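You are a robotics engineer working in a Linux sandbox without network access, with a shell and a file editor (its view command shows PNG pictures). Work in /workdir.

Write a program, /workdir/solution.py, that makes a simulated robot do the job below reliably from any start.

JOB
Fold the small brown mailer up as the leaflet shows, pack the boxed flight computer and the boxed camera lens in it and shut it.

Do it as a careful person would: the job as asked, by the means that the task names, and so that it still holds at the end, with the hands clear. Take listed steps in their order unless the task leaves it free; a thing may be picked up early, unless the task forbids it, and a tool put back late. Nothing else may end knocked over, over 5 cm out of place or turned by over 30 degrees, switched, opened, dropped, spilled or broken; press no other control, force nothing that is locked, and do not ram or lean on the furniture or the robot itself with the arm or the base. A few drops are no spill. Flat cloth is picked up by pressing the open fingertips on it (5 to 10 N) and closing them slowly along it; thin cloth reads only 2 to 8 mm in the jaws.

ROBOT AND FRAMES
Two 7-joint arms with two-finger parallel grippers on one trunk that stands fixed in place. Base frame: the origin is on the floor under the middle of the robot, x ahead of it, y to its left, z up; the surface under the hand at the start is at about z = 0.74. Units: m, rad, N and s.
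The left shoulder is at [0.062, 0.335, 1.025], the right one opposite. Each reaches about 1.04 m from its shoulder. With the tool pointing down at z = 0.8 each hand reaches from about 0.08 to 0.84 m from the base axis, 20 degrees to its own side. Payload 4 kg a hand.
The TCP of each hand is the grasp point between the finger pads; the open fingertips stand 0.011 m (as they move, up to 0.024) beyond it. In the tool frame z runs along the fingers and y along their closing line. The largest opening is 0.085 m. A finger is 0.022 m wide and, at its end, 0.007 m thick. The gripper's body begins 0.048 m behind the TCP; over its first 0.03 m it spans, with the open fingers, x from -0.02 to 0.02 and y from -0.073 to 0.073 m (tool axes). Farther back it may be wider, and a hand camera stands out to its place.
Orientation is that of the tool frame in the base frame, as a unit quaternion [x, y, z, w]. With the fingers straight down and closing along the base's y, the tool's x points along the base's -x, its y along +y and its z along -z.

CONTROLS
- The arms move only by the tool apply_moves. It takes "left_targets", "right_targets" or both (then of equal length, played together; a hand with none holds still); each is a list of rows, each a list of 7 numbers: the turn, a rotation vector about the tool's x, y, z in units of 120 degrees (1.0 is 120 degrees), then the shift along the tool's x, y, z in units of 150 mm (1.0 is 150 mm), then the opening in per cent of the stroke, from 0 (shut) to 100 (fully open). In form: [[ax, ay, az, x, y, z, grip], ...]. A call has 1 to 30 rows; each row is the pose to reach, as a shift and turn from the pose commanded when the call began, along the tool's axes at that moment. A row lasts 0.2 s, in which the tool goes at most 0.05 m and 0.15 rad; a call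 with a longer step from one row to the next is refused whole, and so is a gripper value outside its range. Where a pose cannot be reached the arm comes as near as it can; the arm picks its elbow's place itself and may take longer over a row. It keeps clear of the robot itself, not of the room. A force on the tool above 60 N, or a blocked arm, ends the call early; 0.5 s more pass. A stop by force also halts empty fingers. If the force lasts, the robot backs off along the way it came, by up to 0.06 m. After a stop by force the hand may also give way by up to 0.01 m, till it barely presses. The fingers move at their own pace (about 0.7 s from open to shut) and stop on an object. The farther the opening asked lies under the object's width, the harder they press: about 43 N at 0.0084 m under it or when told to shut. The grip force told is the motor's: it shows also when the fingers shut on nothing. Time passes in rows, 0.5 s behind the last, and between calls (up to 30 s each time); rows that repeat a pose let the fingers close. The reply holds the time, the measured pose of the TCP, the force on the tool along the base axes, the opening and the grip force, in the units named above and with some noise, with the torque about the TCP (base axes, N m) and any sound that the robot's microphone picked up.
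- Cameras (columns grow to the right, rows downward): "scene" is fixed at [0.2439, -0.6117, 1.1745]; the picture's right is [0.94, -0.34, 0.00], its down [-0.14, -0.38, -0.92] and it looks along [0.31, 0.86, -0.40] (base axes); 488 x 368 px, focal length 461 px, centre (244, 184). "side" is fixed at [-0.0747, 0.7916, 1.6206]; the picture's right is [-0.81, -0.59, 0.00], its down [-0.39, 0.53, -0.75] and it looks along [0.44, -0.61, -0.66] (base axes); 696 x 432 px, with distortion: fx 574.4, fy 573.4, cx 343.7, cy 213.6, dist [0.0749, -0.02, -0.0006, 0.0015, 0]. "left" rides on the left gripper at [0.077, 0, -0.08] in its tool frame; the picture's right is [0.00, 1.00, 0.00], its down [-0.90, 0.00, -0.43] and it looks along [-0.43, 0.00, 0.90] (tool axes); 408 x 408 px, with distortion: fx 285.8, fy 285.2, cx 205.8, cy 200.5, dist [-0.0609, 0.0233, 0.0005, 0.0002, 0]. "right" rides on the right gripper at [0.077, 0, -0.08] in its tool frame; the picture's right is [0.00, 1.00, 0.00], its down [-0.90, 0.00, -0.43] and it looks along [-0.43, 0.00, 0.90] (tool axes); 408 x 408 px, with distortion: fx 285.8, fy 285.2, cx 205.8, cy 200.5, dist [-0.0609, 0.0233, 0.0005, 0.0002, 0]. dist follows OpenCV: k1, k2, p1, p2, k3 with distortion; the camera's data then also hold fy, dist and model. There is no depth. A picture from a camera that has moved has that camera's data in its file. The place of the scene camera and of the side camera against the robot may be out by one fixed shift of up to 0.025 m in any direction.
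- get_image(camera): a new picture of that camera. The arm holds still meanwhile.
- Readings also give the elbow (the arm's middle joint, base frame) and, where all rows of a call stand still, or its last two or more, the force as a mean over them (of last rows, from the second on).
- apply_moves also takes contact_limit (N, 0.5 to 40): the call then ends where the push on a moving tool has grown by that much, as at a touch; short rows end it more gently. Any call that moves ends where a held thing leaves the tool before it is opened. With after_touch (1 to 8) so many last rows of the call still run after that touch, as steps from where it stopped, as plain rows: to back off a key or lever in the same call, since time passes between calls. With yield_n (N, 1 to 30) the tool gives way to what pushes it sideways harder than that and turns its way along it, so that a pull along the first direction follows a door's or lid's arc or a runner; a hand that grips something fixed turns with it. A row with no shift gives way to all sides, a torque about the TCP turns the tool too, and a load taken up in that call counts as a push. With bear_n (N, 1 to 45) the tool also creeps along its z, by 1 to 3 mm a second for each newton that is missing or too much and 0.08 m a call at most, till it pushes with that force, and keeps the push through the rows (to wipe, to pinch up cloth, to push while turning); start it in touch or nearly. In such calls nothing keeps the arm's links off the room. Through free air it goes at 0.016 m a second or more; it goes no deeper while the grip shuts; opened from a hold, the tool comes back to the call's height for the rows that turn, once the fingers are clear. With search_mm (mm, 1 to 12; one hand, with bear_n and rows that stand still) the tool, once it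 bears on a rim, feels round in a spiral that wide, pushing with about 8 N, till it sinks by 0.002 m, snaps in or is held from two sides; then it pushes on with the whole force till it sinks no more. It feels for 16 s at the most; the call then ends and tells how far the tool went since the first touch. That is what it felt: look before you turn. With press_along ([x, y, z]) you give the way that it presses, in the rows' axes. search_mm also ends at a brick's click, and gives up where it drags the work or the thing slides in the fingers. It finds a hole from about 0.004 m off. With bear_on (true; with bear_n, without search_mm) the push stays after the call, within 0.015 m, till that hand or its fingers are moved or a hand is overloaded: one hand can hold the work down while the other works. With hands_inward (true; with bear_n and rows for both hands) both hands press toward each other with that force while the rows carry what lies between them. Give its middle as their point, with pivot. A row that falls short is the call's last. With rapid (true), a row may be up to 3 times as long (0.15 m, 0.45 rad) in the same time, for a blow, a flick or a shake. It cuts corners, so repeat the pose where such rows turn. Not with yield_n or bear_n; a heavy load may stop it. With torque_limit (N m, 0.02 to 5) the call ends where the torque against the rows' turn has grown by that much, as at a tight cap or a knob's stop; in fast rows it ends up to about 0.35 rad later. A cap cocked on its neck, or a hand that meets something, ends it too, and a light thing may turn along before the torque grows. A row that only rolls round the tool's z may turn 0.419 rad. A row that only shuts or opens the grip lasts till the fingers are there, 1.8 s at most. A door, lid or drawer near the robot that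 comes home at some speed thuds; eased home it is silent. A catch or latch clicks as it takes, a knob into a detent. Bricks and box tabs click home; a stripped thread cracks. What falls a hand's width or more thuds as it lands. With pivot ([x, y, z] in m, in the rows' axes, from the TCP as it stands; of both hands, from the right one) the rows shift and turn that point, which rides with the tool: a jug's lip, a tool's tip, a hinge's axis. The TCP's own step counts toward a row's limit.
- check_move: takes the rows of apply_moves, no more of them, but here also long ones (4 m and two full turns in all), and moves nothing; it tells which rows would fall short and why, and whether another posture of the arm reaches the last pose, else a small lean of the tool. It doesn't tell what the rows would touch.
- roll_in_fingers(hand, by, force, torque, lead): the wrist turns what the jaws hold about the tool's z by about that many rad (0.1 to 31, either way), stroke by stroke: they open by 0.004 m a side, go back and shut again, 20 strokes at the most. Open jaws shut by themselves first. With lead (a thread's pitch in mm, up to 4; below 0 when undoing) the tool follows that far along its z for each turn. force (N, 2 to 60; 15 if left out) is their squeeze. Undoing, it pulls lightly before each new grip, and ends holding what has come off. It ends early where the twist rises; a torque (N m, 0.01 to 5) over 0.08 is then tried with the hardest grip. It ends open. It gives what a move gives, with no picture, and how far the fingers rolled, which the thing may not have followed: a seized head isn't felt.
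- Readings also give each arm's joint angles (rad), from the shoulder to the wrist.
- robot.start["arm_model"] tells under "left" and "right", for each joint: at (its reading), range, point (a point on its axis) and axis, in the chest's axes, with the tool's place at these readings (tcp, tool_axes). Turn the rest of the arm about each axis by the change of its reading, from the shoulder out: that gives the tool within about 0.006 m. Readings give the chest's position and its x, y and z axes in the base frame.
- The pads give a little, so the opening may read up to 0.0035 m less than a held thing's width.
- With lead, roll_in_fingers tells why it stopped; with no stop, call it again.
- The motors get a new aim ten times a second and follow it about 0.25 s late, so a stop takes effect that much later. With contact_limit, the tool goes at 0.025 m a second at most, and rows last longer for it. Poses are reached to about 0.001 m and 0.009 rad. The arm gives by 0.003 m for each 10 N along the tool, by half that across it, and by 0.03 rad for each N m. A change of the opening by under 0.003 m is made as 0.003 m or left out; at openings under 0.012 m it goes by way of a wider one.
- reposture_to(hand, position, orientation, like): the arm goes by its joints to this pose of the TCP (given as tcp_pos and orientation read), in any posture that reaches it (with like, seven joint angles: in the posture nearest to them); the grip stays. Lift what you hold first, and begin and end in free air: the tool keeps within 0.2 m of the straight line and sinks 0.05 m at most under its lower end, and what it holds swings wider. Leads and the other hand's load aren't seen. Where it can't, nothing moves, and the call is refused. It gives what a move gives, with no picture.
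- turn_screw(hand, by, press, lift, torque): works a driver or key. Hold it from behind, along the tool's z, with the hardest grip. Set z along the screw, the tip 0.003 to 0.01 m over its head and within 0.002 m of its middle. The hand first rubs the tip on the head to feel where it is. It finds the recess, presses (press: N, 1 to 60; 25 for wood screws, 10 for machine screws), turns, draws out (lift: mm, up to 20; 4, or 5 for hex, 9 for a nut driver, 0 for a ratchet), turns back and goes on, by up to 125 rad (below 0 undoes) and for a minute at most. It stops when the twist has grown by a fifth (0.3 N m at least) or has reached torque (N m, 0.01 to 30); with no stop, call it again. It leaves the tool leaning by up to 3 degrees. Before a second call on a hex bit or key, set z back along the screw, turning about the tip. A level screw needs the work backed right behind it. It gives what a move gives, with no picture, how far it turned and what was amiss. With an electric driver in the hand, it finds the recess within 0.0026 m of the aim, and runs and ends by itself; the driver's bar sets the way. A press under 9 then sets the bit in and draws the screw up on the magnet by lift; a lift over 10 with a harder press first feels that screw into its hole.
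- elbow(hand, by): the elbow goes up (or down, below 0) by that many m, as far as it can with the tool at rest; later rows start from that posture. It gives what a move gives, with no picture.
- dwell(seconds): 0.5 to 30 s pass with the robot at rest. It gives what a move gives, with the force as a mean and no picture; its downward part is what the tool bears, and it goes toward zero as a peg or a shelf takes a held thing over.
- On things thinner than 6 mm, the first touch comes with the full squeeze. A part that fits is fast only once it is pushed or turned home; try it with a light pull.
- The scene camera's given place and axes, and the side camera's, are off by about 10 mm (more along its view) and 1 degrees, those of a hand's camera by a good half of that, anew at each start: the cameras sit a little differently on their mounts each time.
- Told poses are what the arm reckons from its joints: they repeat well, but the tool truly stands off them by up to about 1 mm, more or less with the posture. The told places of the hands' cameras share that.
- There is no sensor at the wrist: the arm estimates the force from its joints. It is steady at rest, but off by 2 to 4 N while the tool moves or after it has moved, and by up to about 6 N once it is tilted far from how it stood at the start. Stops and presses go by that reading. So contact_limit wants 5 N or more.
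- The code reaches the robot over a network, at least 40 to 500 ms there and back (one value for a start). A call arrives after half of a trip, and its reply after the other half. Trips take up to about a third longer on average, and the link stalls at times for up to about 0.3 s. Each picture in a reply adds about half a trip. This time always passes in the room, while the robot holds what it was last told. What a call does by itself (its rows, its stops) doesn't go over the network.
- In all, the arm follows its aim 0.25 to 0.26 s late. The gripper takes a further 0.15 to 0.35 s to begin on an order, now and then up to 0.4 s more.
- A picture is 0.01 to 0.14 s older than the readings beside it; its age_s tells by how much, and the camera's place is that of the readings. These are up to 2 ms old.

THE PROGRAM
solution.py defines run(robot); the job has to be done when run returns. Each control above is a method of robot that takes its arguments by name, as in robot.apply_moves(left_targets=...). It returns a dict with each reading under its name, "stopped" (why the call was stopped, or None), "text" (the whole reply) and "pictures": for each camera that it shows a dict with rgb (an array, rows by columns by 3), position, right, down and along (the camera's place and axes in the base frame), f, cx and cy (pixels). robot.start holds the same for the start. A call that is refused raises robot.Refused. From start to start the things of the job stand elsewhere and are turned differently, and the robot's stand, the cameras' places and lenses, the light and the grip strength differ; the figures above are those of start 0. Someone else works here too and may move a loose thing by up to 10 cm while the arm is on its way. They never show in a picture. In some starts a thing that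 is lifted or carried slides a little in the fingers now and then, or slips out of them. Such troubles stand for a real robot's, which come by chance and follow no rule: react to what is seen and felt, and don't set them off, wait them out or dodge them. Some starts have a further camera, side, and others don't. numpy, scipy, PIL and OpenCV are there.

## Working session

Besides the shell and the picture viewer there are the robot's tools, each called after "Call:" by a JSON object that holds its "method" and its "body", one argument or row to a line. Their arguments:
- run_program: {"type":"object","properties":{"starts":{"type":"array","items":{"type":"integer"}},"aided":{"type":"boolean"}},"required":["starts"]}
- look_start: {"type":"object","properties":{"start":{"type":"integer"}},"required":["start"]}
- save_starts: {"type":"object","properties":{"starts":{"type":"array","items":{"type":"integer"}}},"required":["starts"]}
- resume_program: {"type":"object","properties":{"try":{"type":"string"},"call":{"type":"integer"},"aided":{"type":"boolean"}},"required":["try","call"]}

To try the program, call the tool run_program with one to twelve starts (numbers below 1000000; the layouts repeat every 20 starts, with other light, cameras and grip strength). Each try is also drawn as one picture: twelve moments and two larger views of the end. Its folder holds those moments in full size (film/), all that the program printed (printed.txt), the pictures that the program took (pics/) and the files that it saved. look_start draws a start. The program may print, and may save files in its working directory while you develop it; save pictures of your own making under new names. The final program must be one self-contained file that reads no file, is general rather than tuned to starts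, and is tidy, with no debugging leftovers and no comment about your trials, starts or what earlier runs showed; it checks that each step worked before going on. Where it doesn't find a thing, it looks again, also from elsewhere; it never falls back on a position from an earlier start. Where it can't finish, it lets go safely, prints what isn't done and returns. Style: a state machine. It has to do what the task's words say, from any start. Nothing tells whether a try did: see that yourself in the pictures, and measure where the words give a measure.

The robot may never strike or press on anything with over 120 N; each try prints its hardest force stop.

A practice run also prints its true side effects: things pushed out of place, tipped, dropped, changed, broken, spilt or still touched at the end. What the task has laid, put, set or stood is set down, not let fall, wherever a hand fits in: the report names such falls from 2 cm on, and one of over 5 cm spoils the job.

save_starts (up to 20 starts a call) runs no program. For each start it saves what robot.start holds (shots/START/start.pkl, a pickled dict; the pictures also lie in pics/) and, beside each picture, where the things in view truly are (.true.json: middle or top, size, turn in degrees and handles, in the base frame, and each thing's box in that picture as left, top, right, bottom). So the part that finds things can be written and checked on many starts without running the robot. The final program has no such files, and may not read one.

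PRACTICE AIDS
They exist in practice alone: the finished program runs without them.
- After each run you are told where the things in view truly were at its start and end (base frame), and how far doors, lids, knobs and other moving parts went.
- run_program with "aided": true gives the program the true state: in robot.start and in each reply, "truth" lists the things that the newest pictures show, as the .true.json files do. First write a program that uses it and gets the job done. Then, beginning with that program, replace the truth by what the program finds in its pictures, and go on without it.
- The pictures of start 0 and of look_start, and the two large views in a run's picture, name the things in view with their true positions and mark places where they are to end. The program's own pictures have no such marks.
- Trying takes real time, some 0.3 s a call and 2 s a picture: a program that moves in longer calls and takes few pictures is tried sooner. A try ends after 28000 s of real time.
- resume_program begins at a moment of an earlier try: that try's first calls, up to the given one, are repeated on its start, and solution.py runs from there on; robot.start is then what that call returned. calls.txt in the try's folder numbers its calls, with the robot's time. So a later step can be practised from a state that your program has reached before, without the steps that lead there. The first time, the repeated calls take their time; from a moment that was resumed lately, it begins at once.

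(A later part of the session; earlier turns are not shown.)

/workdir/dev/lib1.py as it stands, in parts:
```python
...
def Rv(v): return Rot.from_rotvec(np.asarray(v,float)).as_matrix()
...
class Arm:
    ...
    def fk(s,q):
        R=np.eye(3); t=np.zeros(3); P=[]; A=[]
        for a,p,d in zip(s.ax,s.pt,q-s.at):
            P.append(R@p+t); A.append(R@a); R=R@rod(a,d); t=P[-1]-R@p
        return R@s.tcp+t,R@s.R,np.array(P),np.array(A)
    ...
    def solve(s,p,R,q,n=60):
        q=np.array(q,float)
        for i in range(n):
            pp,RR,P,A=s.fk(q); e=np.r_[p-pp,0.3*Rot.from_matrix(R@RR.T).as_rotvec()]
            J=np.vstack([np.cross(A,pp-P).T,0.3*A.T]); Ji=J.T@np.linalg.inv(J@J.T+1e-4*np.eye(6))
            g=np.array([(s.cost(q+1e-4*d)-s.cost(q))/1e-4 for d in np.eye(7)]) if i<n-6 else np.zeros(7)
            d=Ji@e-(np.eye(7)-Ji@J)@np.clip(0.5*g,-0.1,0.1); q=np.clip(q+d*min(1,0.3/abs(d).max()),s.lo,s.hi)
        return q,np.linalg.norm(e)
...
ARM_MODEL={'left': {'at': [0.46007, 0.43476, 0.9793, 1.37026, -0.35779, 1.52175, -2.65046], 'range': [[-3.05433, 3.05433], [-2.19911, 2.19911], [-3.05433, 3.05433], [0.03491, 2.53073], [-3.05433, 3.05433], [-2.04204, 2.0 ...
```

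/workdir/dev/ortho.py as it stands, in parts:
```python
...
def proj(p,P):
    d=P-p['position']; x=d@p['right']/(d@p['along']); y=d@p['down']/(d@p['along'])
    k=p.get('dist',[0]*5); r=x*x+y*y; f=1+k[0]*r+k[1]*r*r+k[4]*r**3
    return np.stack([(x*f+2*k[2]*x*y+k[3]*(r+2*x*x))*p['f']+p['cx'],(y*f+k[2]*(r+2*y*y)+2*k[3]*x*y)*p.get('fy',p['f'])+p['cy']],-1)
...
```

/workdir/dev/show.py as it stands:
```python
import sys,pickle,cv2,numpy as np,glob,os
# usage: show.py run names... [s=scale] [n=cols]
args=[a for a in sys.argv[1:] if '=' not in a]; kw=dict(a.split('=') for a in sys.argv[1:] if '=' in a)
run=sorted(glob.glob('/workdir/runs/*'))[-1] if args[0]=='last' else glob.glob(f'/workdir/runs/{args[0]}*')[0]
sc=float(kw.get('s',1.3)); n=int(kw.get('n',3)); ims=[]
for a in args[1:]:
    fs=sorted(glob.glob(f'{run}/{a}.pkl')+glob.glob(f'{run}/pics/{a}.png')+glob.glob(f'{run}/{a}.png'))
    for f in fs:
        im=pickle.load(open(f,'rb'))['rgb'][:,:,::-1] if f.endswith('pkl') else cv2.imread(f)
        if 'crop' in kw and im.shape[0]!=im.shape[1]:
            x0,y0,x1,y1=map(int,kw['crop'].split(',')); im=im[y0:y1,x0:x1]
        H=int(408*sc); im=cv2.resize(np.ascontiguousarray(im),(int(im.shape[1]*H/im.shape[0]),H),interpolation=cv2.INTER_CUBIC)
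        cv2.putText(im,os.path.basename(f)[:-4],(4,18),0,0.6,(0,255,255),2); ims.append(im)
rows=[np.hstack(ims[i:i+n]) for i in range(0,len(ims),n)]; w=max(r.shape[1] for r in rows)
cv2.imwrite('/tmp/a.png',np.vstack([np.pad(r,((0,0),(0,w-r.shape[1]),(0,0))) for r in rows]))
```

Call:
{"method": "resume_program", "body": {
  "try": "011_start6",
  "call": 30,
  "aided": true
}}

```text
start 6: the program ran to its end; ended at 187 s after 41 calls; force stops 0; side effects: none; picture: runs/014_start6/film.png
truly, at the start (base frame, m): small brown mailer middle [0.428, 0.009, 0.741], turned -82.0 degrees; boxed flight computer middle [0.388, 0.304, 0.748], turned -28.0 degrees; small brown mailer inside top [0.432, 0.01, 0.743], turned -82.0 degrees; boxed camera lens middle [0.397, -0.291, 0.748], turned 134.0 degrees; small brown mailer right inner wall middle [0.453, -0.172, 0.741], turned to -0.0 degrees (shut 90.0, open 0.0); small brown mailer right wall top middle [0.448, -0.14, 0.741], turned to -0.0 degrees (shut 90.0, open 0.0); small brown mailer right back ear middle [0.521, -0.086, 0.741], turned to 0.0 degrees (shut 90.0, open 0.0); small brown mailer right outer wall middle [0.444, -0.108, 0.741], turned to -0.0 degrees (shut 90.0, open 0.0); small brown mailer right lid wing middle [0.6, -0.067, 0.741], turned to 0.0 degrees (shut 90.0, open 0.0); small brown mailer right front ear middle [0.364, -0.108, 0.741], turned to -0.0 degrees (shut 90.0, open 0.0); small brown mailer back wall middle [0.508, 0.02, 0.741], turned to -0.0 degrees (shut 90.0, open 0.0); small brown mailer left inner wall middle [0.404, 0.191, 0.741], turned to -0.0 degrees (shut 90.0, open 0.0); small brown mailer left wall top middle [0.408, 0.159, 0.741], turned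 to -0.0 degrees (shut 90.0, open 0.0); small brown mailer lid middle [0.587, 0.031, 0.741], turned to -0.0 degrees (shut 90.0, open 0.0); small brown mailer left outer wall middle [0.412, 0.126, 0.741], turned to -0.0 degrees (shut 90.0, open 0.0); small brown mailer left back ear middle [0.493, 0.127, 0.741], turned to 0.0 degrees (shut 90.0, open 0.0)
truly, at the end (base frame, m): small brown mailer middle [0.434, 0.01, 0.742], turned -81.0 degrees; boxed flight computer middle [0.388, 0.304, 0.748], turned -28.0 degrees; small brown mailer inside top [0.438, 0.011, 0.743], turned -81.0 degrees; boxed camera lens middle [0.397, -0.291, 0.748], turned 134.0 degrees; small brown mailer right front ear middle [0.387, -0.101, 0.771], turned to -41.3 degrees (shut 90.0, open 0.0); small brown mailer front wall middle [0.385, 0.002, 0.771], turned to 93.8 degrees (shut 90.0, open 0.0); small brown mailer right outer wall middle [0.453, -0.106, 0.742], turned to 0.1 degrees (shut 90.0, open 0.0); small brown mailer right back ear middle [0.53, -0.083, 0.742], turned to 0.0 degrees (shut 90.0, open 0.0); small brown mailer right wall top middle [0.458, -0.139, 0.742], turned to 0.2 degrees (shut 90.0, open 0.0); small brown mailer right inner wall middle [0.463, -0.167, 0.756], turned to 29.4 degrees (shut 90.0, open 0.0); small brown mailer back wall middle [0.514, 0.023, 0.742], turned to 0.0 degrees (shut 90.0, open 0.0); small brown mailer left front ear middle [0.353, 0.1, 0.771], turned to -41.3 degrees (shut 90.0, open 0.0); small brown mailer right lid wing middle [0.608, -0.061, 0.742], turned to 0.0 degrees (shut 90.0, open 0.0); small brown mailer lid middle [0.592, 0.036, 0.742], turned to -0.0 degrees (shut 90.0, open 0.0); small brown mailer left outer wall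 middle [0.414, 0.126, 0.742], turned to 0.1 degrees (shut 90.0, open 0.0); small brown mailer left back ear middle [0.494, 0.129, 0.742], turned to 0.1 degrees (shut 90.0, open 0.0)
truly, parts that move: small brown mailer right inner wall turns from 90 (shut) to 0 (open) degrees: -0 at the start, -0 to 29.5 on the way, 29.4 at the end; small brown mailer right wall top turns from 90 (shut) to 0 (open) degrees: -0 at the start, -0 to 0.2 on the way, 0.2 at the end; small brown mailer right back ear turns from 90 (shut) to 0 (open) degrees: 0 at the start, 0 to 0 on the way, 0 at the end; small brown mailer right outer wall turns from 90 (shut) to 0 (open) degrees: -0 at the start, -0 to 0.5 on the way, 0.1 at the end; small brown mailer right lid wing turns from 90 (shut) to 0 (open) degrees: 0 at the start, 0 to 0 on the way, 0 at the end; small brown mailer right front ear turns from 90 (shut) to 0 (open) degrees: -0 at the start, -78.9 to -0 on the way, -41.3 at the end; small brown mailer back wall turns from 90 (shut) to 0 (open) degrees: -0 at the start, -0 to 0.1 on the way, 0 at the end; small brown mailer left inner wall turns from 90 (shut) to 0 (open) degrees: -0 at the start, -0 to -0 on the way, -0 at the end
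   off left [ -2.6   0.9 -14.4] [-0.449, 1.049, -1.326, 2.091, 1.25, 0.607, 3.049]
posture right [ 0.08  0.02 -0.01  2.    0.    1.12 -0.1 ] [-0.    0.02 -0.1   2.    0.    1.12 -0.1 ] 7.2s [ 0.6 -0.2 -0.1]
posture left [ 0.08  0.02 -0.01  2.    0.    1.12 -0.1 ] [-0.07  0.03 -0.18  1.99  0.01  1.13 -0.11] 10.2s [ 0.5 -0.2  0.4]
posture left [ 0.15  0.49 -0.09  2.02 -0.99  0.63  0.44] [ 0.14  0.49 -0.11  2.02 -0.99  0.63  0.43] 4.0s [-0.4  0.1 -0.1]
posture right [ 1.44  0.33  0.1   2.39  1.3   0.55 -2.38] [ 1.42  0.34  0.07  2.39  1.3   0.57 -2.39] 7.8s [-0.7  0.1 -0.6]
150    [-30.3 -30.6  52. ] F [-7.  -3.2 11.8] {'fw': 141.4, 'lfe': -12.1, 'rfe': -12.1} [0.434, 0.009]
back   [-90.4 -30.3  58.7] F [ 0.4 -0.4  1.1] {'fw': 73.8, 'lfe': -2.7, 'rfe': -2.7} [0.434, 0.009]
160    [-27.7 -29.6  48.1] F [-9.  -4.7 18.5] {'fw': 147.2, 'lfe': -26.5, 'rfe': -26.5} [0.434, 0.009]
back   [-90.8 -29.9  58.1] F [ 0.8 -1.4  1.8] {'fw': 81.3, 'lfe': -16.8, 'rfe': -16.8} [0.434, 0.009]
166    [-25.5 -29.9  44. ] F [-7.5 -3.4 18.7] {'fw': 153.4, 'lfe': -49.0, 'rfe': -49.0} [0.434, 0.009]
back   [-90.2 -30.5  58.2] F [-0.2 -0.2 -0.1] {'fw': 86.6, 'lfe': -31.9, 'rfe': -31.9} [0.434, 0.009]
172    [-23.9 -30.1  39.4] F [-9.3 -3.1 22.9] {'fw': 161.0, 'lfe': -76.9, 'rfe': -76.9} [0.434, 0.009]
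back   [-89.9 -30.7  58.3] F [ 0.8 -1.3  0.6] {'fw': 91.5, 'lfe': -38.6, 'rfe': -38.6} [0.434, 0.009]
178    [-23.6 -30.   37.7] F [-10.9  -4.3  27.3] {'fw': 161.6, 'lfe': -78.9, 'rfe': -78.9} [0.434, 0.009]
back   [-90.5 -30.5  58.5] F [-0.1 -0.1  0.5] {'fw': 93.8, 'lfe': -41.3, 'rfe': -41.3} [0.434, 0.009]
[1.33, 0.609, 0.29, 2.344, 1.957, 0.293, -2.894] [-0.133, 0.883, -0.504, 2.073, -1.396, 0.206, 1.061]
   off left [  0.8  -1.  -12.4] [0.024, 0.36, -0.094, 1.965, -0.803, 0.819, 0.302]
posture right [ 0.62  0.49  0.    1.53 -0.    1.12 -0.62] [ 0.62  0.49 -0.01  1.53  0.    1.12 -0.62] 3.9s [ 0.2  0.1 -0.4]
posture left [-0.13  0.29 -0.1   1.81 -0.82  1.21  0.4 ] [-0.14  0.29 -0.11  1.82 -0.82  1.21  0.41] 2.3s [-0.2 -0.1 -0.1]
```

```bash
cd /workdir; python3 dev/show.py last x100 y100 y060 y000 s=1.8 n=2
```

```text
(no output)
```

View /tmp/a.png

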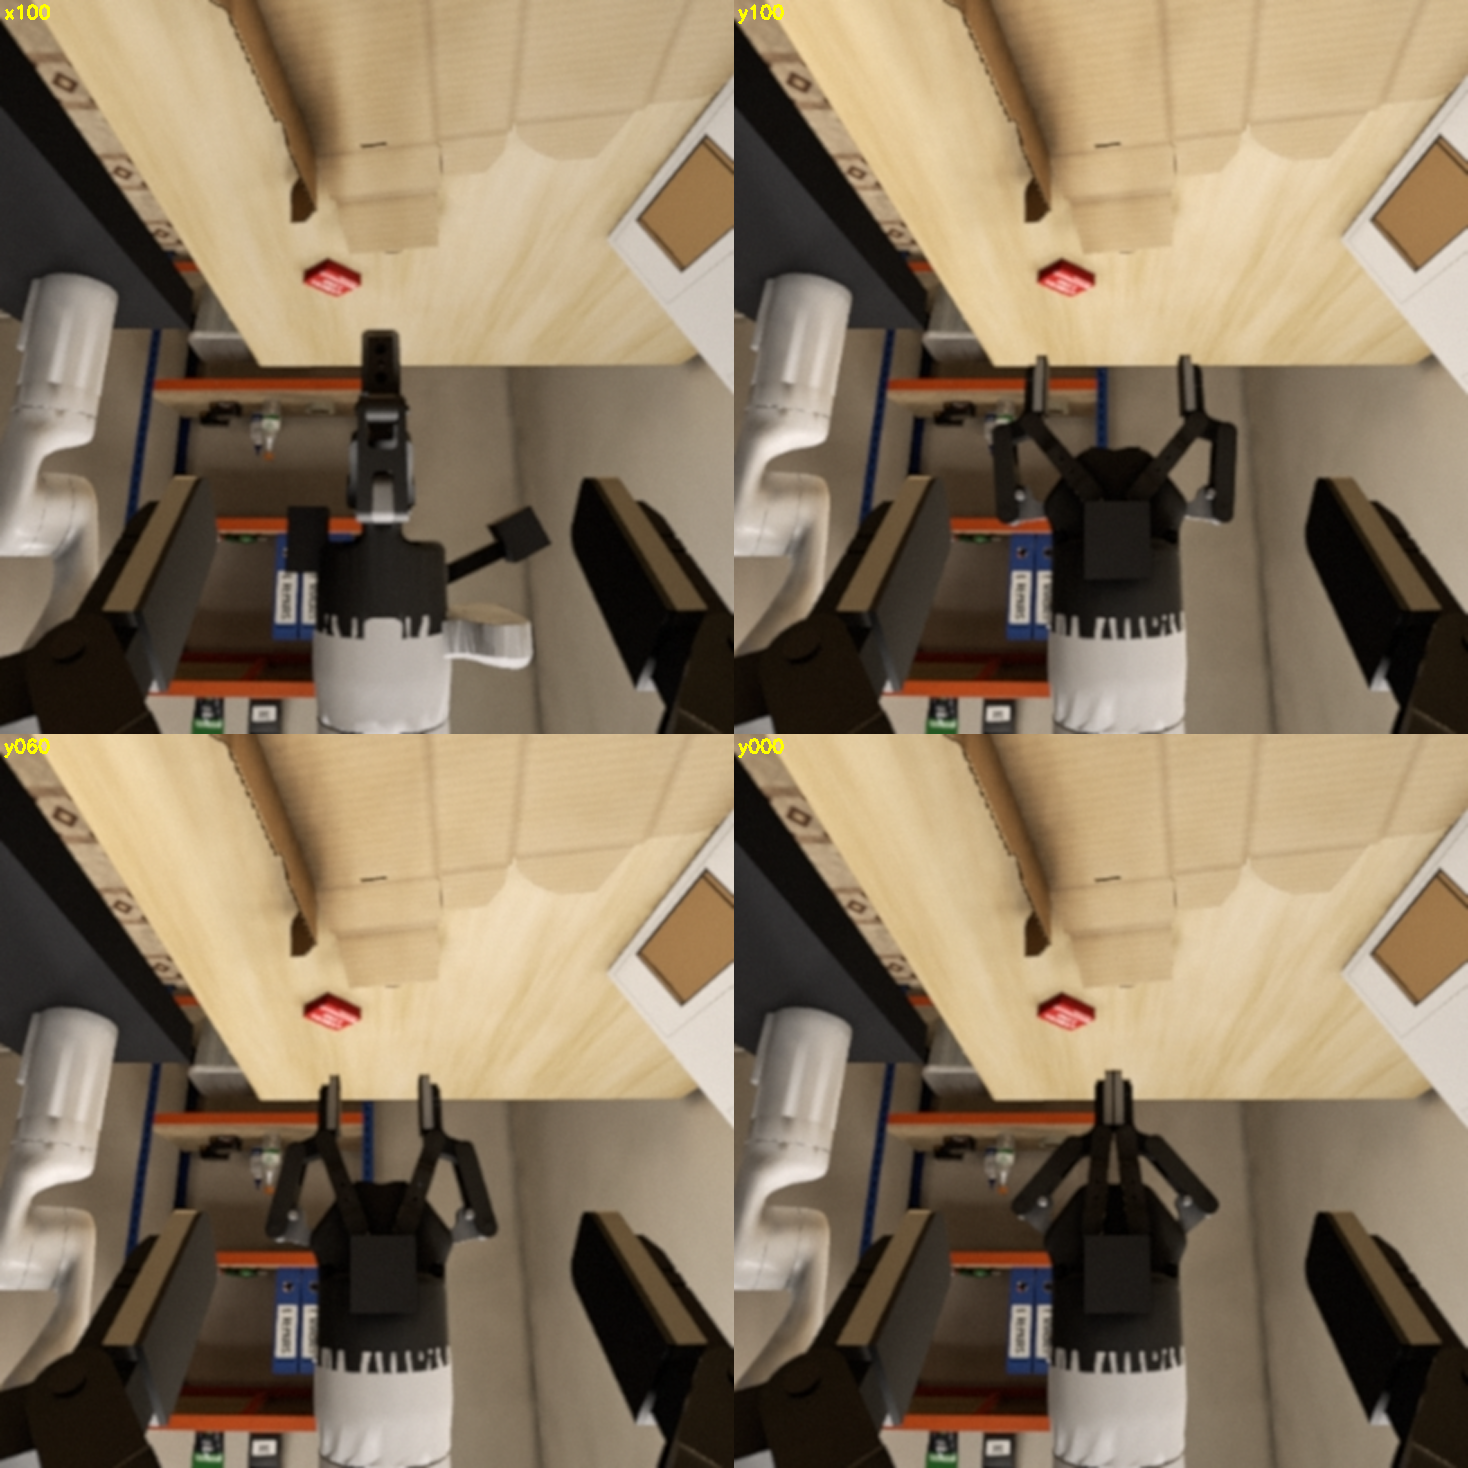

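```bash
cd /workdir; cat > /tmp/sil.py <<'E'
import sys; sys.path.insert(0,'dev')
from ortho import *
out=[]
for n,ax in (('x100',0),('y100',1),('y000',1)):
    p=pickle.load(open(f'runs/014_start6/{n}.pkl','rb')); c,R=p['pose']
    S=2.4; a,z=np.meshgrid(np.arange(-110,130,1/S),np.arange(40,-230,-1/S))
    P=c+a[...,None]/1000*R[:,ax]+z[...,None]/1000*R[:,2]
    m=proj(p,P).astype('f4')-0.5
    im=cv2.remap(np.ascontiguousarray(p['rgb'][:,:,::-1]),m[...,0],m[...,1],cv2.INTER_CUBIC)
    im=(255*(im/255.)**0.6).astype('u1')
    for u in range(-100,121,20):
        x=int((u+110)*S); cv2.putText(im,str(u),(x-10,12),0,0.35,(255,0,0),1)
        for v in range(20,-230,-20): cv2.drawMarker(im,(x,int((40-v)*S)),(0,0,255),0,5,1)
    for v in range(20,-230,-20): cv2.putText(im,str(v),(2,int((40-v)*S)),0,0.35,(255,0,0),1)
    out.append(im)
cv2.imwrite('/tmp/a.png',np.hstack(out))
E
python3 /tmp/sil.py
```

```text
(no output)
```

View /tmp/a.png

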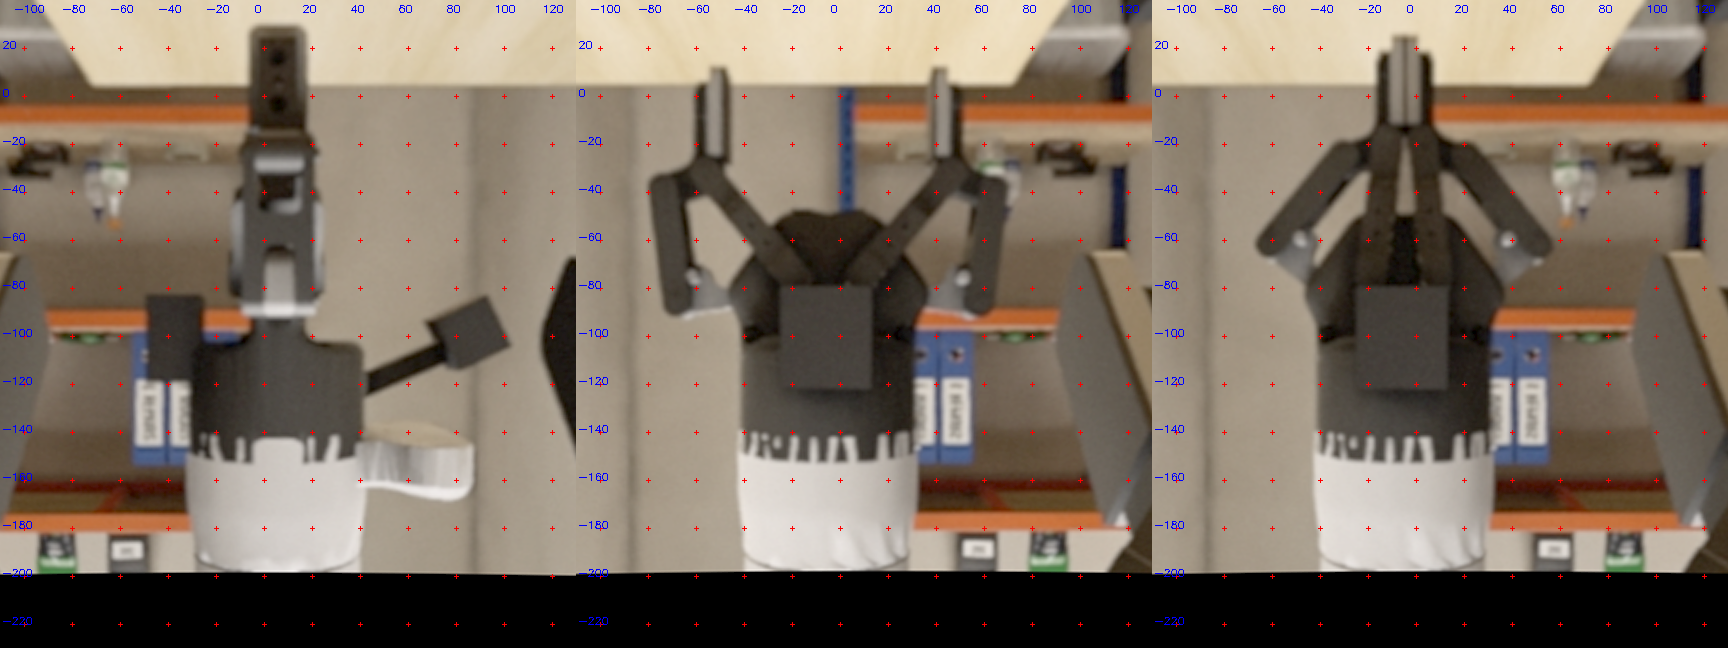

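```bash
cd /workdir; cat > dev/mock.py <<'E'
"""My own rough stand-in (mailer + two floating grippers), for designing motions."""
import numpy as np, mujoco, cv2, pickle, copy
from scipy.spatial.transform import Rotation as Rot
class Refused(Exception): pass
def rect(u0,u1,v0,v1): return [(u0,v0),(u1,v0),(u1,v1),(u0,v1)]
# name: parent, pivot(u,v), axis, crease length, polygons
PAN={'base':(None,(0,0),None,0,[rect(-51.4,51.4,-88.1,88.1)]),
 'fw':('base',(-51.4,0),(0,1,0),170,[rect(-110.7,-51.4,-84.8,-10),rect(-110.7,-51.4,10,84.8),rect(-101,-51.4,-10,10)]),
 'bw':('base',(51.4,0),(0,-1,0),170,[rect(51.4,110.6,-84.8,84.8)]),
 'l':('bw',(110.6,0),(0,-1,0),154,[rect(110.6,210.1,-77.2,77.2)]),
 't':('l',(210.1,0),(0,-1,0),144,[[(210.1,-72),(239,-72),(256.7,-64.7),(264,-47),(264,47),(256.7,64.7),(239,72),(210.1,72)]])}
for n,s in(('l',1),('r',-1)):
    m=lambda P:[(u,s*v) for u,v in P]
    ear=[(54.4,84.8),(54.4,128.7),(58.4,132.7),(92,132.7),(106.5,113),(109.5,84.8)]
    PAN[n+'fe']=('fw',(-80,s*84.8),(s,0,0),55,[m([(-u,v) for u,v in ear])])
    PAN[n+'be']=('bw',(80,s*84.8),(s,0,0),55,[m(ear)])
    PAN[n+'ow']=('base',(0,s*88.1),(s,0,0),106,[m(rect(-52.9,52.9,88.1,147.3))])
    PAN[n+'wt']=(n+'ow',(0,s*147.3),(s,0,0),100,[m(rect(-50,50,147.3,154))])
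    PAN[n+'iw']=(n+'wt',(0,s*154),(s,0,0),98,[m([(-49,154),(49,154),(46.4,210.8),(-46.4,210.8)])])
    PAN[n+'lw']=('l',(160,s*77.2),(s,0,0),90,[m([(113.6,77.2),(117.8,90),(123,99.3),(133,110.6),(143.5,118.8),(159,126.5),(188,126.5),(204,77.2)])])
HINGES=[n for n in PAN if n!='base']
def fmt(a): return ' '.join(f'{x:.6f}' for x in np.ravel(a))
def tipz(w): return -77.7+np.sqrt(57.5**2-(w/2-5.7)**2)+44.5
def linkage(w):
    zt=tipz(w); a=np.array([13.2,-77.7]); b=np.array([w/2+7.5,zt-44.5]); c=np.array([w/2+25.5,zt-51]); o=np.array([30.6,-83.7])
    t=np.interp(w,[0,20,40,60,85],[0.8,0.63,0.46,0.27,0]); d=o+np.array([31.5*np.cos(t)+3.7*np.sin(t),31.5*np.sin(t)-3.7*np.cos(t)])
    return (a,b),(c,d),(o,d)
def build(mu_pad,mu_card):
    meshes=[]
    def mesh(P,attr):
        n=f'm{len(meshes)}'; meshes.append(f'<mesh name="{n}" vertex="{fmt(np.array(P)/1000)}"/>'); return f'<geom type="mesh" mesh="{n}" {attr}/>'
    def body(n):
        par,pv,ax,L,polys=PAN[n]; pv=np.array(pv,float); s=f'<body name="{n}" pos="{fmt([*(pv-PAN[par][1])/1000,0]) if par else "0.4 0 0.7415"}">'
        s+=f'<joint name="{n}" axis="{fmt(ax)}" range="-178 178" armature="4e-6" damping="0.002" stiffness="0.5"/>' if par else '<freejoint name="box"/>'
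        for i,P in enumerate(polys):
            P=np.array(P)-pv; at=f'name="{n}#{i}" class="card"'
            if len(P)==4 and len(set(P[:,0].round(3)))==2 and len(set(P[:,1].round(3)))==2: s+=f'<geom type="box" pos="{fmt([*P.mean(0)/1000,0])}" size="{fmt([*np.ptp(P,axis=0)/2000,0.0015])}" {at}/>'
            else: s+=mesh([(*p,z) for p in P for z in(-1.5,1.5)],at)
        return s+''.join(body(k) for k in PAN if PAN[k][0]==n)+'</body>'
    def hand(h):
        g=lambda n:f'name="{h}.{n}" class="hand"'
        bx=lambda n,c,z,e='0 0 0':f'<geom type="box" pos="{fmt(np.array(c)/1000)}" size="{fmt(np.array(z)/1000)}" euler="{e}" {g(n)}/>'
        s=f'<body name="{h}" gravcomp="1"><inertial pos="0 0 0" mass="3" diaginertia=".03 .03 .03"/>'
        s+=''.join(f'<joint name="{h}{i}" type="slide" axis="{fmt(np.eye(3)[i])}" stiffness="3500" damping="200"/>' for i in range(3))
        s+=f'<joint name="{h}r" type="ball" stiffness="33" damping="2"/>'
        s+=mesh([(x,y,-48) for x in(-15,15) for y in(-18,18)]+[(x,y,-80) for x in(-15,15) for y in(-42,42)]+[(37.5*np.cos(a),37.5*np.sin(a),z) for a in np.arange(12)*np.pi/6 for z in(-103,-200)],g('palm'))
        s+=bx('plug',(-43,0,-101),(11,17,18))+bx('cam',(80,0,-96),(12.5,12.5,12.5),'0 -25 0')+bx('stalk',(53,0,-112),(19,5,4),'0 -25 0')+bx('vis',(59,0,-152),(23,45,13))
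        s+=f'<geom type="capsule" fromto="0 0 -0.225 0 0 -0.31" size="0.045" {g("wrist")}/>'
        for k,sg in(('p',1),('n',-1)):
            s+=bx('knuckle'+k,(0,0,0),(19.5,6,33))+bx('coupler'+k,(0,0,0),(13.5,5.5,29))+bx('driver'+k,(0,0,0),(13,6,20))
            s+=f'<body name="{h}{k}" gravcomp="1"><inertial pos="0 0 0" mass=".1" diaginertia="1e-4 1e-4 1e-4"/><joint name="{h}{k}y" type="slide" axis="0 {sg} 0" stiffness="14000" damping="80"/><joint name="{h}{k}z" type="slide" axis="0 0 1" stiffness="40000" damping="130"/>'
            s+=bx('pad'+k,(0,sg*3.25,-18.75),(11,3.25,18.75))
            s+=mesh([(x,sg*y,-6) for x in(-11,11) for y in(6.5,10)]+[(x,sg*y,z) for x in(-13.5,13.5) for y,z in((2,-42),(2,-49),(30,-47),(30,-55))],g('back'+k))+'</body>'
        return s+'</body>'
    W=body('base')+hand('left')+hand('right')
    for n,sz,col in(('blue',(36,26,8.5),'.1 .2 .9 1'),('red',(28,23,8.5),'.9 .1 .1 1')):
        W+=f'<body name="{n}" pos="0.4 {0.32 if n=="blue" else -0.32} 0.7486"><freejoint name="{n}"/><geom name="{n}" type="box" size="{fmt(np.array(sz)/1000)}" mass="0.04" class="card" rgba="{col}"/></body>'
    return f'''<mujoco><option timestep="0.001" integrator="implicitfast" cone="elliptic" impratio="10"><flag midphase="disable"/></option>
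<default><geom solref="0.003 1" solimp="0.99 0.999 0.001" margin="0"/><default class="card"><geom density="170" friction="{mu_card}" rgba=".8 .6 .4 1"/></default><default class="hand"><geom priority="2" friction="{mu_pad}" rgba=".45 .45 .5 1"/></default></default>
<asset>{''.join(meshes)}</asset><worldbody><geom name="table" type="plane" size="1 1 .1" pos="0 0 0.74" priority="1" friction="0.3" rgba=".9 .9 .8 1"/>{W}</worldbody>
<contact>{''.join(f'<exclude body1="{h}p" body2="{h}n"/>' for h in('left','right'))}</contact>
<equality>{''.join(f'<connect name="{n}" body1="{n}iw" body2="base" anchor="0 {s*0.058} 0" active="false" solref="0.01 1"/>' for n,s in(('l',1),('r',-1)))}</equality></mujoco>'''
class Mock:
    Refused=Refused
    def __init__(s,mu_pad=0.9,mu_card=0.4,x=0.4,y=0.0,yaw=0):
        s.m=m=mujoco.MjModel.from_xml_string(build(mu_pad,mu_card)); s.d=d=mujoco.MjData(m)
        s.hj=np.array([m.joint(n).id for n in HINGES]); s.hq=m.jnt_qposadr[s.hj]; s.My=np.array([PAN[n][3]*0.0012 for n in HINGES])
        for i in range(m.ngeom):
            if m.geom(i).name.split('.')[-1][:4] in('knuc','coup','driv'): m.geom_sameframe[i]=0
        s.S=dict(rest=np.zeros(len(HINGES)),work=np.zeros(len(HINGES)),cmd={},w={},wc={},bear={},peak=np.zeros(len(HINGES)))
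        d.qpos[:7]=[x,y,0.7415,np.cos(yaw/2),0,0,np.sin(yaw/2)]
        for h,yy in(('left',0.3),('right',-0.3)):
            s.S['w'][h]=s.S['wc'][h]=85.; s.put(h,np.array([0.35,yy,1.05]),np.diag([1.,-1,-1]))
        s.touch={}; s.frames=[]; s.advance(50); s.start=s.reply()
    def put(s,h,p,R):
        s.S['cmd'][h]=(p,R); s.aim(h,p,R); a=s.m.joint(h+'0').qposadr[0]; s.d.qpos[a:a+11]=s.m.qpos_spring[a:a+11]
    def aim(s,h,p,R):
        m=s.m; a=m.joint(h+'0').qposadr[0]; q=np.zeros(4); mujoco.mju_mat2Quat(q,np.ascontiguousarray(R).ravel()); w=s.S['w'][h]
        wa=s.width(h) if s.d.time>0 else w; zt=tipz(np.clip(wa,0,85))/1000
        m.qpos_spring[a:a+11]=[*p,*q,w/2000,zt,w/2000,zt]
        if abs(wa-s.S.get('shape'+h,-9))>0.3:
            s.S['shape'+h]=wa
            for k,sg in(('p',1),('n',-1)):
                for n,(A,B) in zip(('knuckle','coupler','driver'),linkage(np.clip(wa,0,85))):
                    g=m.geom(f'{h}.{n}{k}'); c=(A+B)/2000; g.pos[:]=[0,sg*c[0],c[1]]; t=np.arctan2(-sg*(B-A)[0],(B-A)[1]); g.quat[:]=[np.cos(t/2),np.sin(t/2),0,0]
    def width(s,h): a=s.m.joint(h+'0').qposadr[0]; return (s.d.qpos[a+7]+s.d.qpos[a+9])*1000
    def pose(s,h): b=s.d.body(h); return b.xpos.copy(),b.xmat.reshape(3,3).copy()
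    def force(s,h): a=s.m.joint(h+'0').dofadr[0]; return s.d.qfrc_constraint[a:a+3].copy()
    def advance(s,n=10):
        m,d,S=s.m,s.d,s.S
        for i in range(n//10):
            th=np.degrees(d.qpos[s.hq]); sb=np.interp(S['work'],[0,5.6,29,34,44,58,67,74,94],[15,16.4,31,37,46,57,63,67,68]); e=th-S['rest']; ex=np.sign(e)*np.maximum(abs(e)-sb,0)*0.5
            S['rest']+=ex; S['work']+=abs(ex); S['peak']=np.maximum(S['peak'],th); m.qpos_spring[s.hq]=np.radians(S['rest']); m.jnt_stiffness[s.hj]=s.My/np.radians(sb)
            mujoco.mj_step(m,d,10)
        for k,(n,sg) in enumerate((('l',1),('r',-1))):
            if not d.eq_active[k]:
                b,B=d.body(n+'iw'),d.body('base'); p=B.xmat.reshape(3,3).T@(b.xpos+b.xmat.reshape(3,3)@[0,sg*0.058,0]-B.xpos)
                if np.linalg.norm(p-[0,sg*0.0814,0.0012])<0.002: m.eq_data[k,3:6]=[0,sg*0.0814,0.0012]; d.eq_active[k]=1; s.sound='click'
    def contacts(s):
        f=np.zeros(6); out={}
        for i in range(s.d.ncon):
            c=s.d.contact[i]; mujoco.mj_contactForce(s.m,s.d,i,f); k=tuple(sorted(s.m.geom(g).name.split('#')[0] for g in c.geom))
            if f[0]>0.02 and not('table' in k and '.' not in k[0]+k[1]): out[k]=out.get(k,0)+f[0]
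        return out
    def reply(s,stopped=None):
        o=dict(stopped=stopped,text=getattr(s,'sound',''),clock=s.d.time,pictures={}); s.sound=''
        for h in('left','right'):
            p,R=s.pose(h); o.update({h+'_tcp_pos':list(p),h+'_orientation':list(Rot.from_matrix(R).as_quat()),h+'_force':s.force(h),h+'_moment':np.zeros(3),h+'_grip_width':s.width(h)/1000,h+'_grasp_force':0,h+'_joint angles':[0]*7})
        return o
    def angles(s): return dict(zip(HINGES,np.degrees(s.d.qpos[s.hq])))
    def body(s,n='base'):
        b=s.d.body(n); return b.xpos.copy(),b.xmat.reshape(3,3).copy()
    def apply_moves(s,left_targets=None,right_targets=None,contact_limit=None,bear_n=None,bear_on=False,press_along=None,**kw):
        S=s.S; T={h:np.array(t,float) for h,t in(('left',left_targets),('right',right_targets)) if t is not None}
        c0={h:S['cmd'][h] for h in T}; W={}; off={h:np.zeros(3) for h in T}; f0={h:s.force(h) for h in T}; stop=None
        for h,t in T.items():
            p0,R0=c0[h]; S['bear'].pop(h,None); assert 1<=len(t)<=30
            W[h]=[c0[h]]+[(p0+R0@r[3:6]*0.15,R0@Rot.from_rotvec(r[:3]*np.radians(120)).as_matrix()) for r in t]
            for a,b in zip(W[h],W[h][1:]):
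                if np.linalg.norm(a[0]-b[0])>0.0501 or Rot.from_matrix(a[1].T@b[1]).magnitude()>0.151: raise Refused('step too long')
        n=len(next(iter(T.values())))
        for i in range(n+2):
            j=min(i,n-1); K=20
            if contact_limit: K=max(20,int(max(np.linalg.norm(W[h][j+1][0]-W[h][j][0]) for h in T)/0.00025))if i<n else 20
            rv={h:Rot.from_matrix(W[h][j][1].T@W[h][j+1][1]).as_rotvec() for h in T}
            for k in range(1,K+1):
                for h in T:
                    x=k/K if i<n else 1; a,b=W[h][j],W[h][j+1]
                    if bear_n:
                        dr=c0[h][1]@(press_along if press_along is not None else [0,0,1]); dr/=np.linalg.norm(dr)
                        off[h]+=dr*np.clip((bear_n+s.force(h)@dr)*0.002,-0.02,0.02)*0.01
                    S['cmd'][h]=(a[0]+(b[0]-a[0])*x+off[h],a[1]@Rot.from_rotvec(rv[h]*x).as_matrix()); S['wc'][h]=T[h][j][6]*0.85
                    S['w'][h]=max(S['w'][h]+np.clip(S['wc'][h]-S['w'][h],-1.2,1.2),s.width(h)-6); s.aim(h,*S['cmd'][h])
                s.advance(10)
                if contact_limit and any(np.linalg.norm(s.force(h)-f0[h])>contact_limit for h in T): stop='touch'
                if any(np.linalg.norm(s.force(h))>60 for h in T): stop='force'
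                if stop: break
            for k,f in s.contacts().items(): s.touch[k]=max(s.touch.get(k,0),f)
            s.frames.append((s.d.qpos.copy(),s.m.geom_pos.copy(),s.m.geom_quat.copy()))
            if stop:
                for h in T: S['cmd'][h]=(s.pose(h)[0],S['cmd'][h][1]); s.aim(h,*S['cmd'][h])
                s.advance(200); break
        return s.reply(stop)
    def reposture_to(s,hand,position,orientation,like=None):
        s.put(hand,np.array(position),Rot.from_quat(orientation).as_matrix()); s.advance(50); return s.reply()
    def get_image(s,camera): return dict(pictures={camera:None})
    def save(s): return dict(S=copy.deepcopy(s.S),qpos=s.d.qpos.copy(),qs=s.m.qpos_spring.copy(),eq=s.d.eq_active.copy(),ed=s.m.eq_data.copy(),gp=s.m.geom_pos.copy(),gq=s.m.geom_quat.copy())
    def load(s,o):
        s.S=copy.deepcopy(o['S']); s.d.qpos[:]=o['qpos']; s.d.qvel[:]=0; s.m.qpos_spring[:]=o['qs']; s.d.eq_active[:]=o['eq']; s.m.eq_data[:]=o['ed']; s.m.geom_pos[:]=o['gp']; s.m.geom_quat[:]=o['gq']; s.advance(10); s.start=s.reply()
    def draw(s,frame,at,az,el,span=0.3,N=330):
        m=copy.copy(s.m); d=mujoco.MjData(m); d.qpos[:],m.geom_pos[:],m.geom_quat[:]=frame; mujoco.mj_kinematics(m,d)
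        az,el=np.radians([az,el]); f=-np.array([np.cos(el)*np.cos(az),np.cos(el)*np.sin(az),np.sin(el)]); r=np.cross(f,[0,0,1]); r/=np.linalg.norm(r); dn=np.cross(f,r)
        im=np.full((N,N,3),245,'u1'); zb=np.full((N,N),9.); ids=np.zeros((N,N),int); X,Y=np.meshgrid(np.arange(N),np.arange(N)); k=0
        from scipy.spatial import ConvexHull
        for g in range(1,m.ngeom):
            t=m.geom_type[g]; z=m.geom_size[g]
            if t==7: a=m.mesh_vertadr[m.geom_dataid[g]]; V=m.mesh_vert[a:a+m.mesh_vertnum[m.geom_dataid[g]]].astype(float)
            elif t==6: V=np.array([[x,y,w] for x in(-1,1) for y in(-1,1) for w in(-1,1)])*z
            else: V=np.array([[z[0]*np.cos(a),z[0]*np.sin(a),w*(z[1]+z[0])] for a in np.arange(8)*np.pi/4 for w in(-1,1)])
            V=V@d.geom_xmat[g].reshape(3,3).T+d.geom_xpos[g]-at; Q=np.c_[V@r,V@dn,V@f]*N/span+[N/2,N/2,0]; H=ConvexHull(Q)
            for tri,eq in zip(H.simplices,H.equations):
                if eq[2]>-1e-3: continue
                mk=np.zeros((N,N),'u1'); cv2.fillConvexPoly(mk,np.round(Q[tri,:2]*16).astype('i4'),1,shift=4); i=np.nonzero(mk)
                Z=np.clip(-(eq[0]*X[i]+eq[1]*Y[i]+eq[3])/eq[2],Q[tri,2].min(),Q[tri,2].max())*span/N; ok=Z<zb[i]; i=(i[0][ok],i[1][ok]); zb[i]=Z[ok]; ids[i]=g
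                im[i]=m.geom_rgba[g,2::-1]*255*(0.55+0.45*abs(eq[:3]@[0.3,0.5,0.81]))
        im[1:,1:][(ids[1:,1:]!=ids[:-1,1:])|(ids[1:,1:]!=ids[1:,:-1])]=30
        return im
    def sheet(s,views,n=6,rng=None,at=(0,0,50),span=0.3,path='/tmp/a.png',idx=None):
        a,b=rng or (0,len(s.frames)-1); idx=idx or np.linspace(a,b,n).astype(int); c=np.array([*s.frames[0][0][:2],0.74])+np.array(at)/1000; rows=[]
        for az,el in views:
            ims=[s.draw(s.frames[i],c,az,el,span,min(400,1800//len(idx))) for i in idx]
            for im,i in zip(ims,idx): cv2.putText(im,str(i),(3,14),0,0.5,(0,0,200),1)
            rows.append(np.hstack(ims))
        cv2.imwrite(path,np.vstack(rows))
E
cat > /tmp/t.py <<'E'
import sys,time; sys.path.insert(0,'dev')
from mock import *
r=Mock(); t=time.time(); r.put('left',np.array([0.4,0.05,0.8]),np.diag([1.,-1,-1])); r.put('right',np.array([0.4,-0.15,0.8]),np.diag([1.,-1,-1]))
o=r.apply_moves(left_targets=[[0,0,0,0,0,0.01*i,0] for i in range(30)],contact_limit=6); print(time.time()-t,o,r.touch,r.d.body('base').subtreemass if 0 else r.m.body_subtreemass[1])
r.sheet([(180,5),(-120,30)],n=4,span=0.5)
E
python3 /tmp/t.py
```

```text
0.6591215133666992 {'stopped': 'touch', 'text': '', 'clock': 5.0900000000000345, 'pictures': {}, 'left_tcp_pos': [np.float64(0.4000000269372539), np.float64(0.050000055316655204), np.float64(0.7670132259176712)], 'left_orientation': [np.float64(0.9999999999999972), np.float64(-1.2151410539641288e-09), np.float64(-3.4382695402273314e-08), np.float64(6.629449425287055e-08)], 'left_force': array([-1.03453832e-04, -1.01988789e-04,  2.67168128e-01]), 'left_moment': array([0., 0., 0.]), 'left_grip_width': np.float64(-6.604302513404094e-15), 'left_grasp_force': 0, 'left_joint angles': [0, 0, 0, 0, 0, 0, 0], 'right_tcp_pos':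 [np.float64(0.4), np.float64(-0.15), np.float64(0.8)], 'right_orientation': [np.float64(1.0), np.float64(-2.5938828694919685e-65), np.float64(-8.360757631923771e-82), np.float64(-2.978961887833687e-17)], 'right_force': array([0., 0., 0.]), 'right_moment': array([0., 0., 0.]), 'right_grip_width': np.float64(0.085), 'right_grasp_force': 0, 'right_joint angles': [0, 0, 0, 0, 0, 0, 0]} {('base', 'left.padp'): np.float64(3.0645104978894238), ('base', 'left.padn'): np.float64(3.0629901104384505)} 0.051848471467621324
```

View /tmp/a.png

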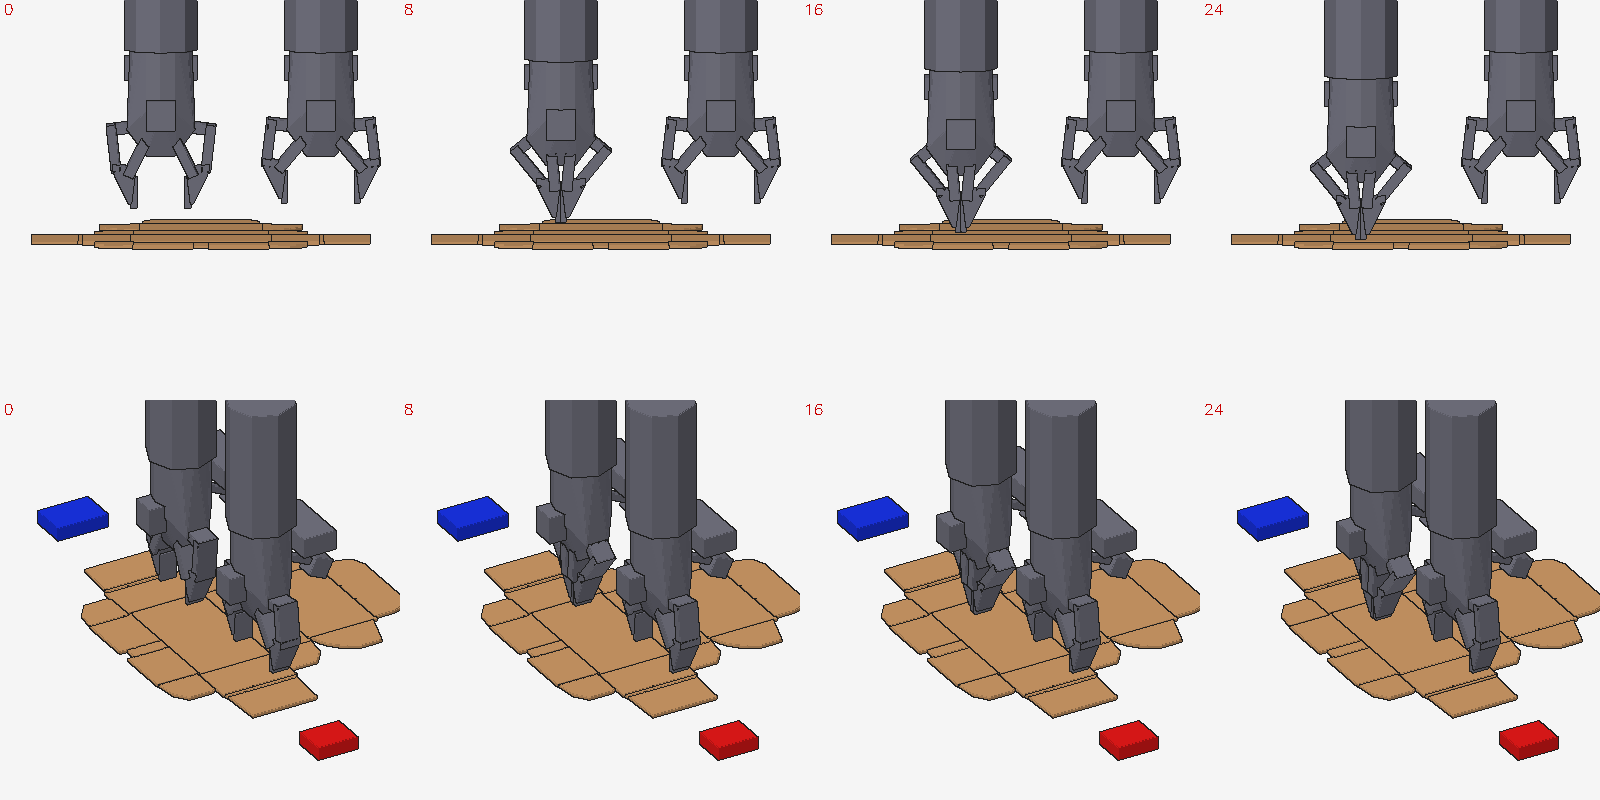

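```bash
cd /workdir; cat > /tmp/t.py <<'E'
exec(open('dev/lib1.py').read())
A={h:Arm(ARM_MODEL[h],np.array([0,0,1.0248])) for h in('left','right')}
def track(a,q0,q1,n=20,Wt=np.ones(7)):
    q=np.array(q0); p0,R0=a.fk(q)[:2]; p1,R1=a.fk(np.array(q1))[:2]; rv=Rot.from_matrix(R1@R0.T).as_rotvec()
    for k in range(1,n+1):
        p=p0+(p1-p0)*k/n; R=Rv(rv*k/n)@R0
        for i in range(3):
            pp,RR,P,Ax=a.fk(q); e=np.r_[p-pp,0.3*Rot.from_matrix(R@RR.T).as_rotvec()]
            J=np.vstack([np.cross(Ax,pp-P).T,0.3*Ax.T]); q=q+J.T@np.linalg.solve(J@J.T+1e-4*np.eye(6),e)
    print(np.round(q0,2),'\n pred',np.round(q,2),'\n real',np.round(q1,2),'elbow pred',a.fk(q)[2][3].round(3),'real',a.fk(np.array(q1))[2][3].round(3),'start',a.fk(np.array(q0))[2][3].round(3))
track(A['left'],[0.14,0.49,-0.11,2.02,-0.99,0.63,0.43],[-0.133,0.883,-0.504,2.073,-1.396,0.206,1.061])
track(A['left'],[-0.133,0.883,-0.504,2.073,-1.396,0.206,1.061],[0.024,0.36,-0.094,1.965,-0.803,0.819,0.302])
track(A['right'],[1.42,0.34,0.07,2.39,1.3,0.57,-2.39],[1.33,0.609,0.29,2.344,1.957,0.293,-2.894])
track(A['right'],[0.84,0.37,-0.02,1.96,0.01,0.81,-0.73],[1.464,0.63,0.452,2.361,-1.045,-0.213,0.07])
E
python3 /tmp/t.py; grep -h "joints allow\|out of reach" runs/*/printed.txt | cut -c1-400 | head
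```

```text
[ 0.14  0.49 -0.11  2.02 -0.99  0.63  0.43] 
 pred [-0.03  0.84 -0.35  2.08 -1.49  0.32  1.12] 
 real [-0.13  0.88 -0.5   2.07 -1.4   0.21  1.06] elbow pred [0.372 0.344 1.307] real [0.379 0.379 1.294] start [0.256 0.308 1.396]
[-0.13  0.88 -0.5   2.07 -1.4   0.21  1.06] 
 pred [ 0.01  0.36 -0.12  1.96 -0.79  0.81  0.29] 
 real [ 0.02  0.36 -0.09  1.96 -0.8   0.82  0.3 ] elbow pred [0.208 0.335 1.419] real [0.208 0.332 1.419] start [0.379 0.379 1.294]
[ 1.42  0.34  0.07  2.39  1.3   0.57 -2.39] 
 pred [ 1.2   0.6   0.12  2.34  1.87  0.38 -2.8 ] 
 real [ 1.33  0.61  0.29  2.34  1.96  0.29 -2.89] elbow pred [ 0.15  -0.11   1.372] real [ 0.123 -0.096  1.369] start [ 0.086 -0.192  1.421]
[ 0.84  0.37 -0.02  1.96  0.01  0.81 -0.73] 
 pred [ 1.7   0.72  0.79  2.37  0.44 -0.11 -1.43] 
 real [ 1.46  0.63  0.45  2.36 -1.04 -0.21  0.07] elbow pred [ 0.032 -0.05   1.338] real [ 0.093 -0.082  1.363] start [ 0.165 -0.22   1.417]
left joints allow a turn about the tool's z of: [5.934, -1.222]
chest axes: [[1.0, 0.0, -0.0001], [0.0, 1.0, -0.0001], [0.0001, 0.0001, 1.0]] ['stopped', 'text', 'clock', 'left_tcp_pos', 'left_orientation', 'left_force', 'left_moment', 'left_grip_width', 'left_grasp_force', 'left_joint angles', 'left_elbow', 'right_tcp_pos', 'right_orientation', 'right_force', 'right_moment', 'right_grip_width', 'right_grasp_force', 'right_joint angles', 'right_elbow', "left j
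   >> left hand out of reach, approached as far as the arm can: row 2 (row 2: joint 7 at its end (1 is at the shoulder); short by 0.006 m and 0.035 rad)
   >> left hand out of reach, approached as far as the arm can: row 1 (row 1: joint 7 at its end (1 is at the shoulder); short by 0.023 m and 0.0 rad)
   >> left hand out of reach, approached as far as the arm can: row 2 (row 2: joint 7 at its end (1 is at the shoulder); short by 0.004 m and 0.0 rad)
   >> left hand out of reach, approached as far as the arm can: row 1 (row 1: joint 7 at its end (1 is at the shoulder); short by 0.0 m and 0.0 rad)
```

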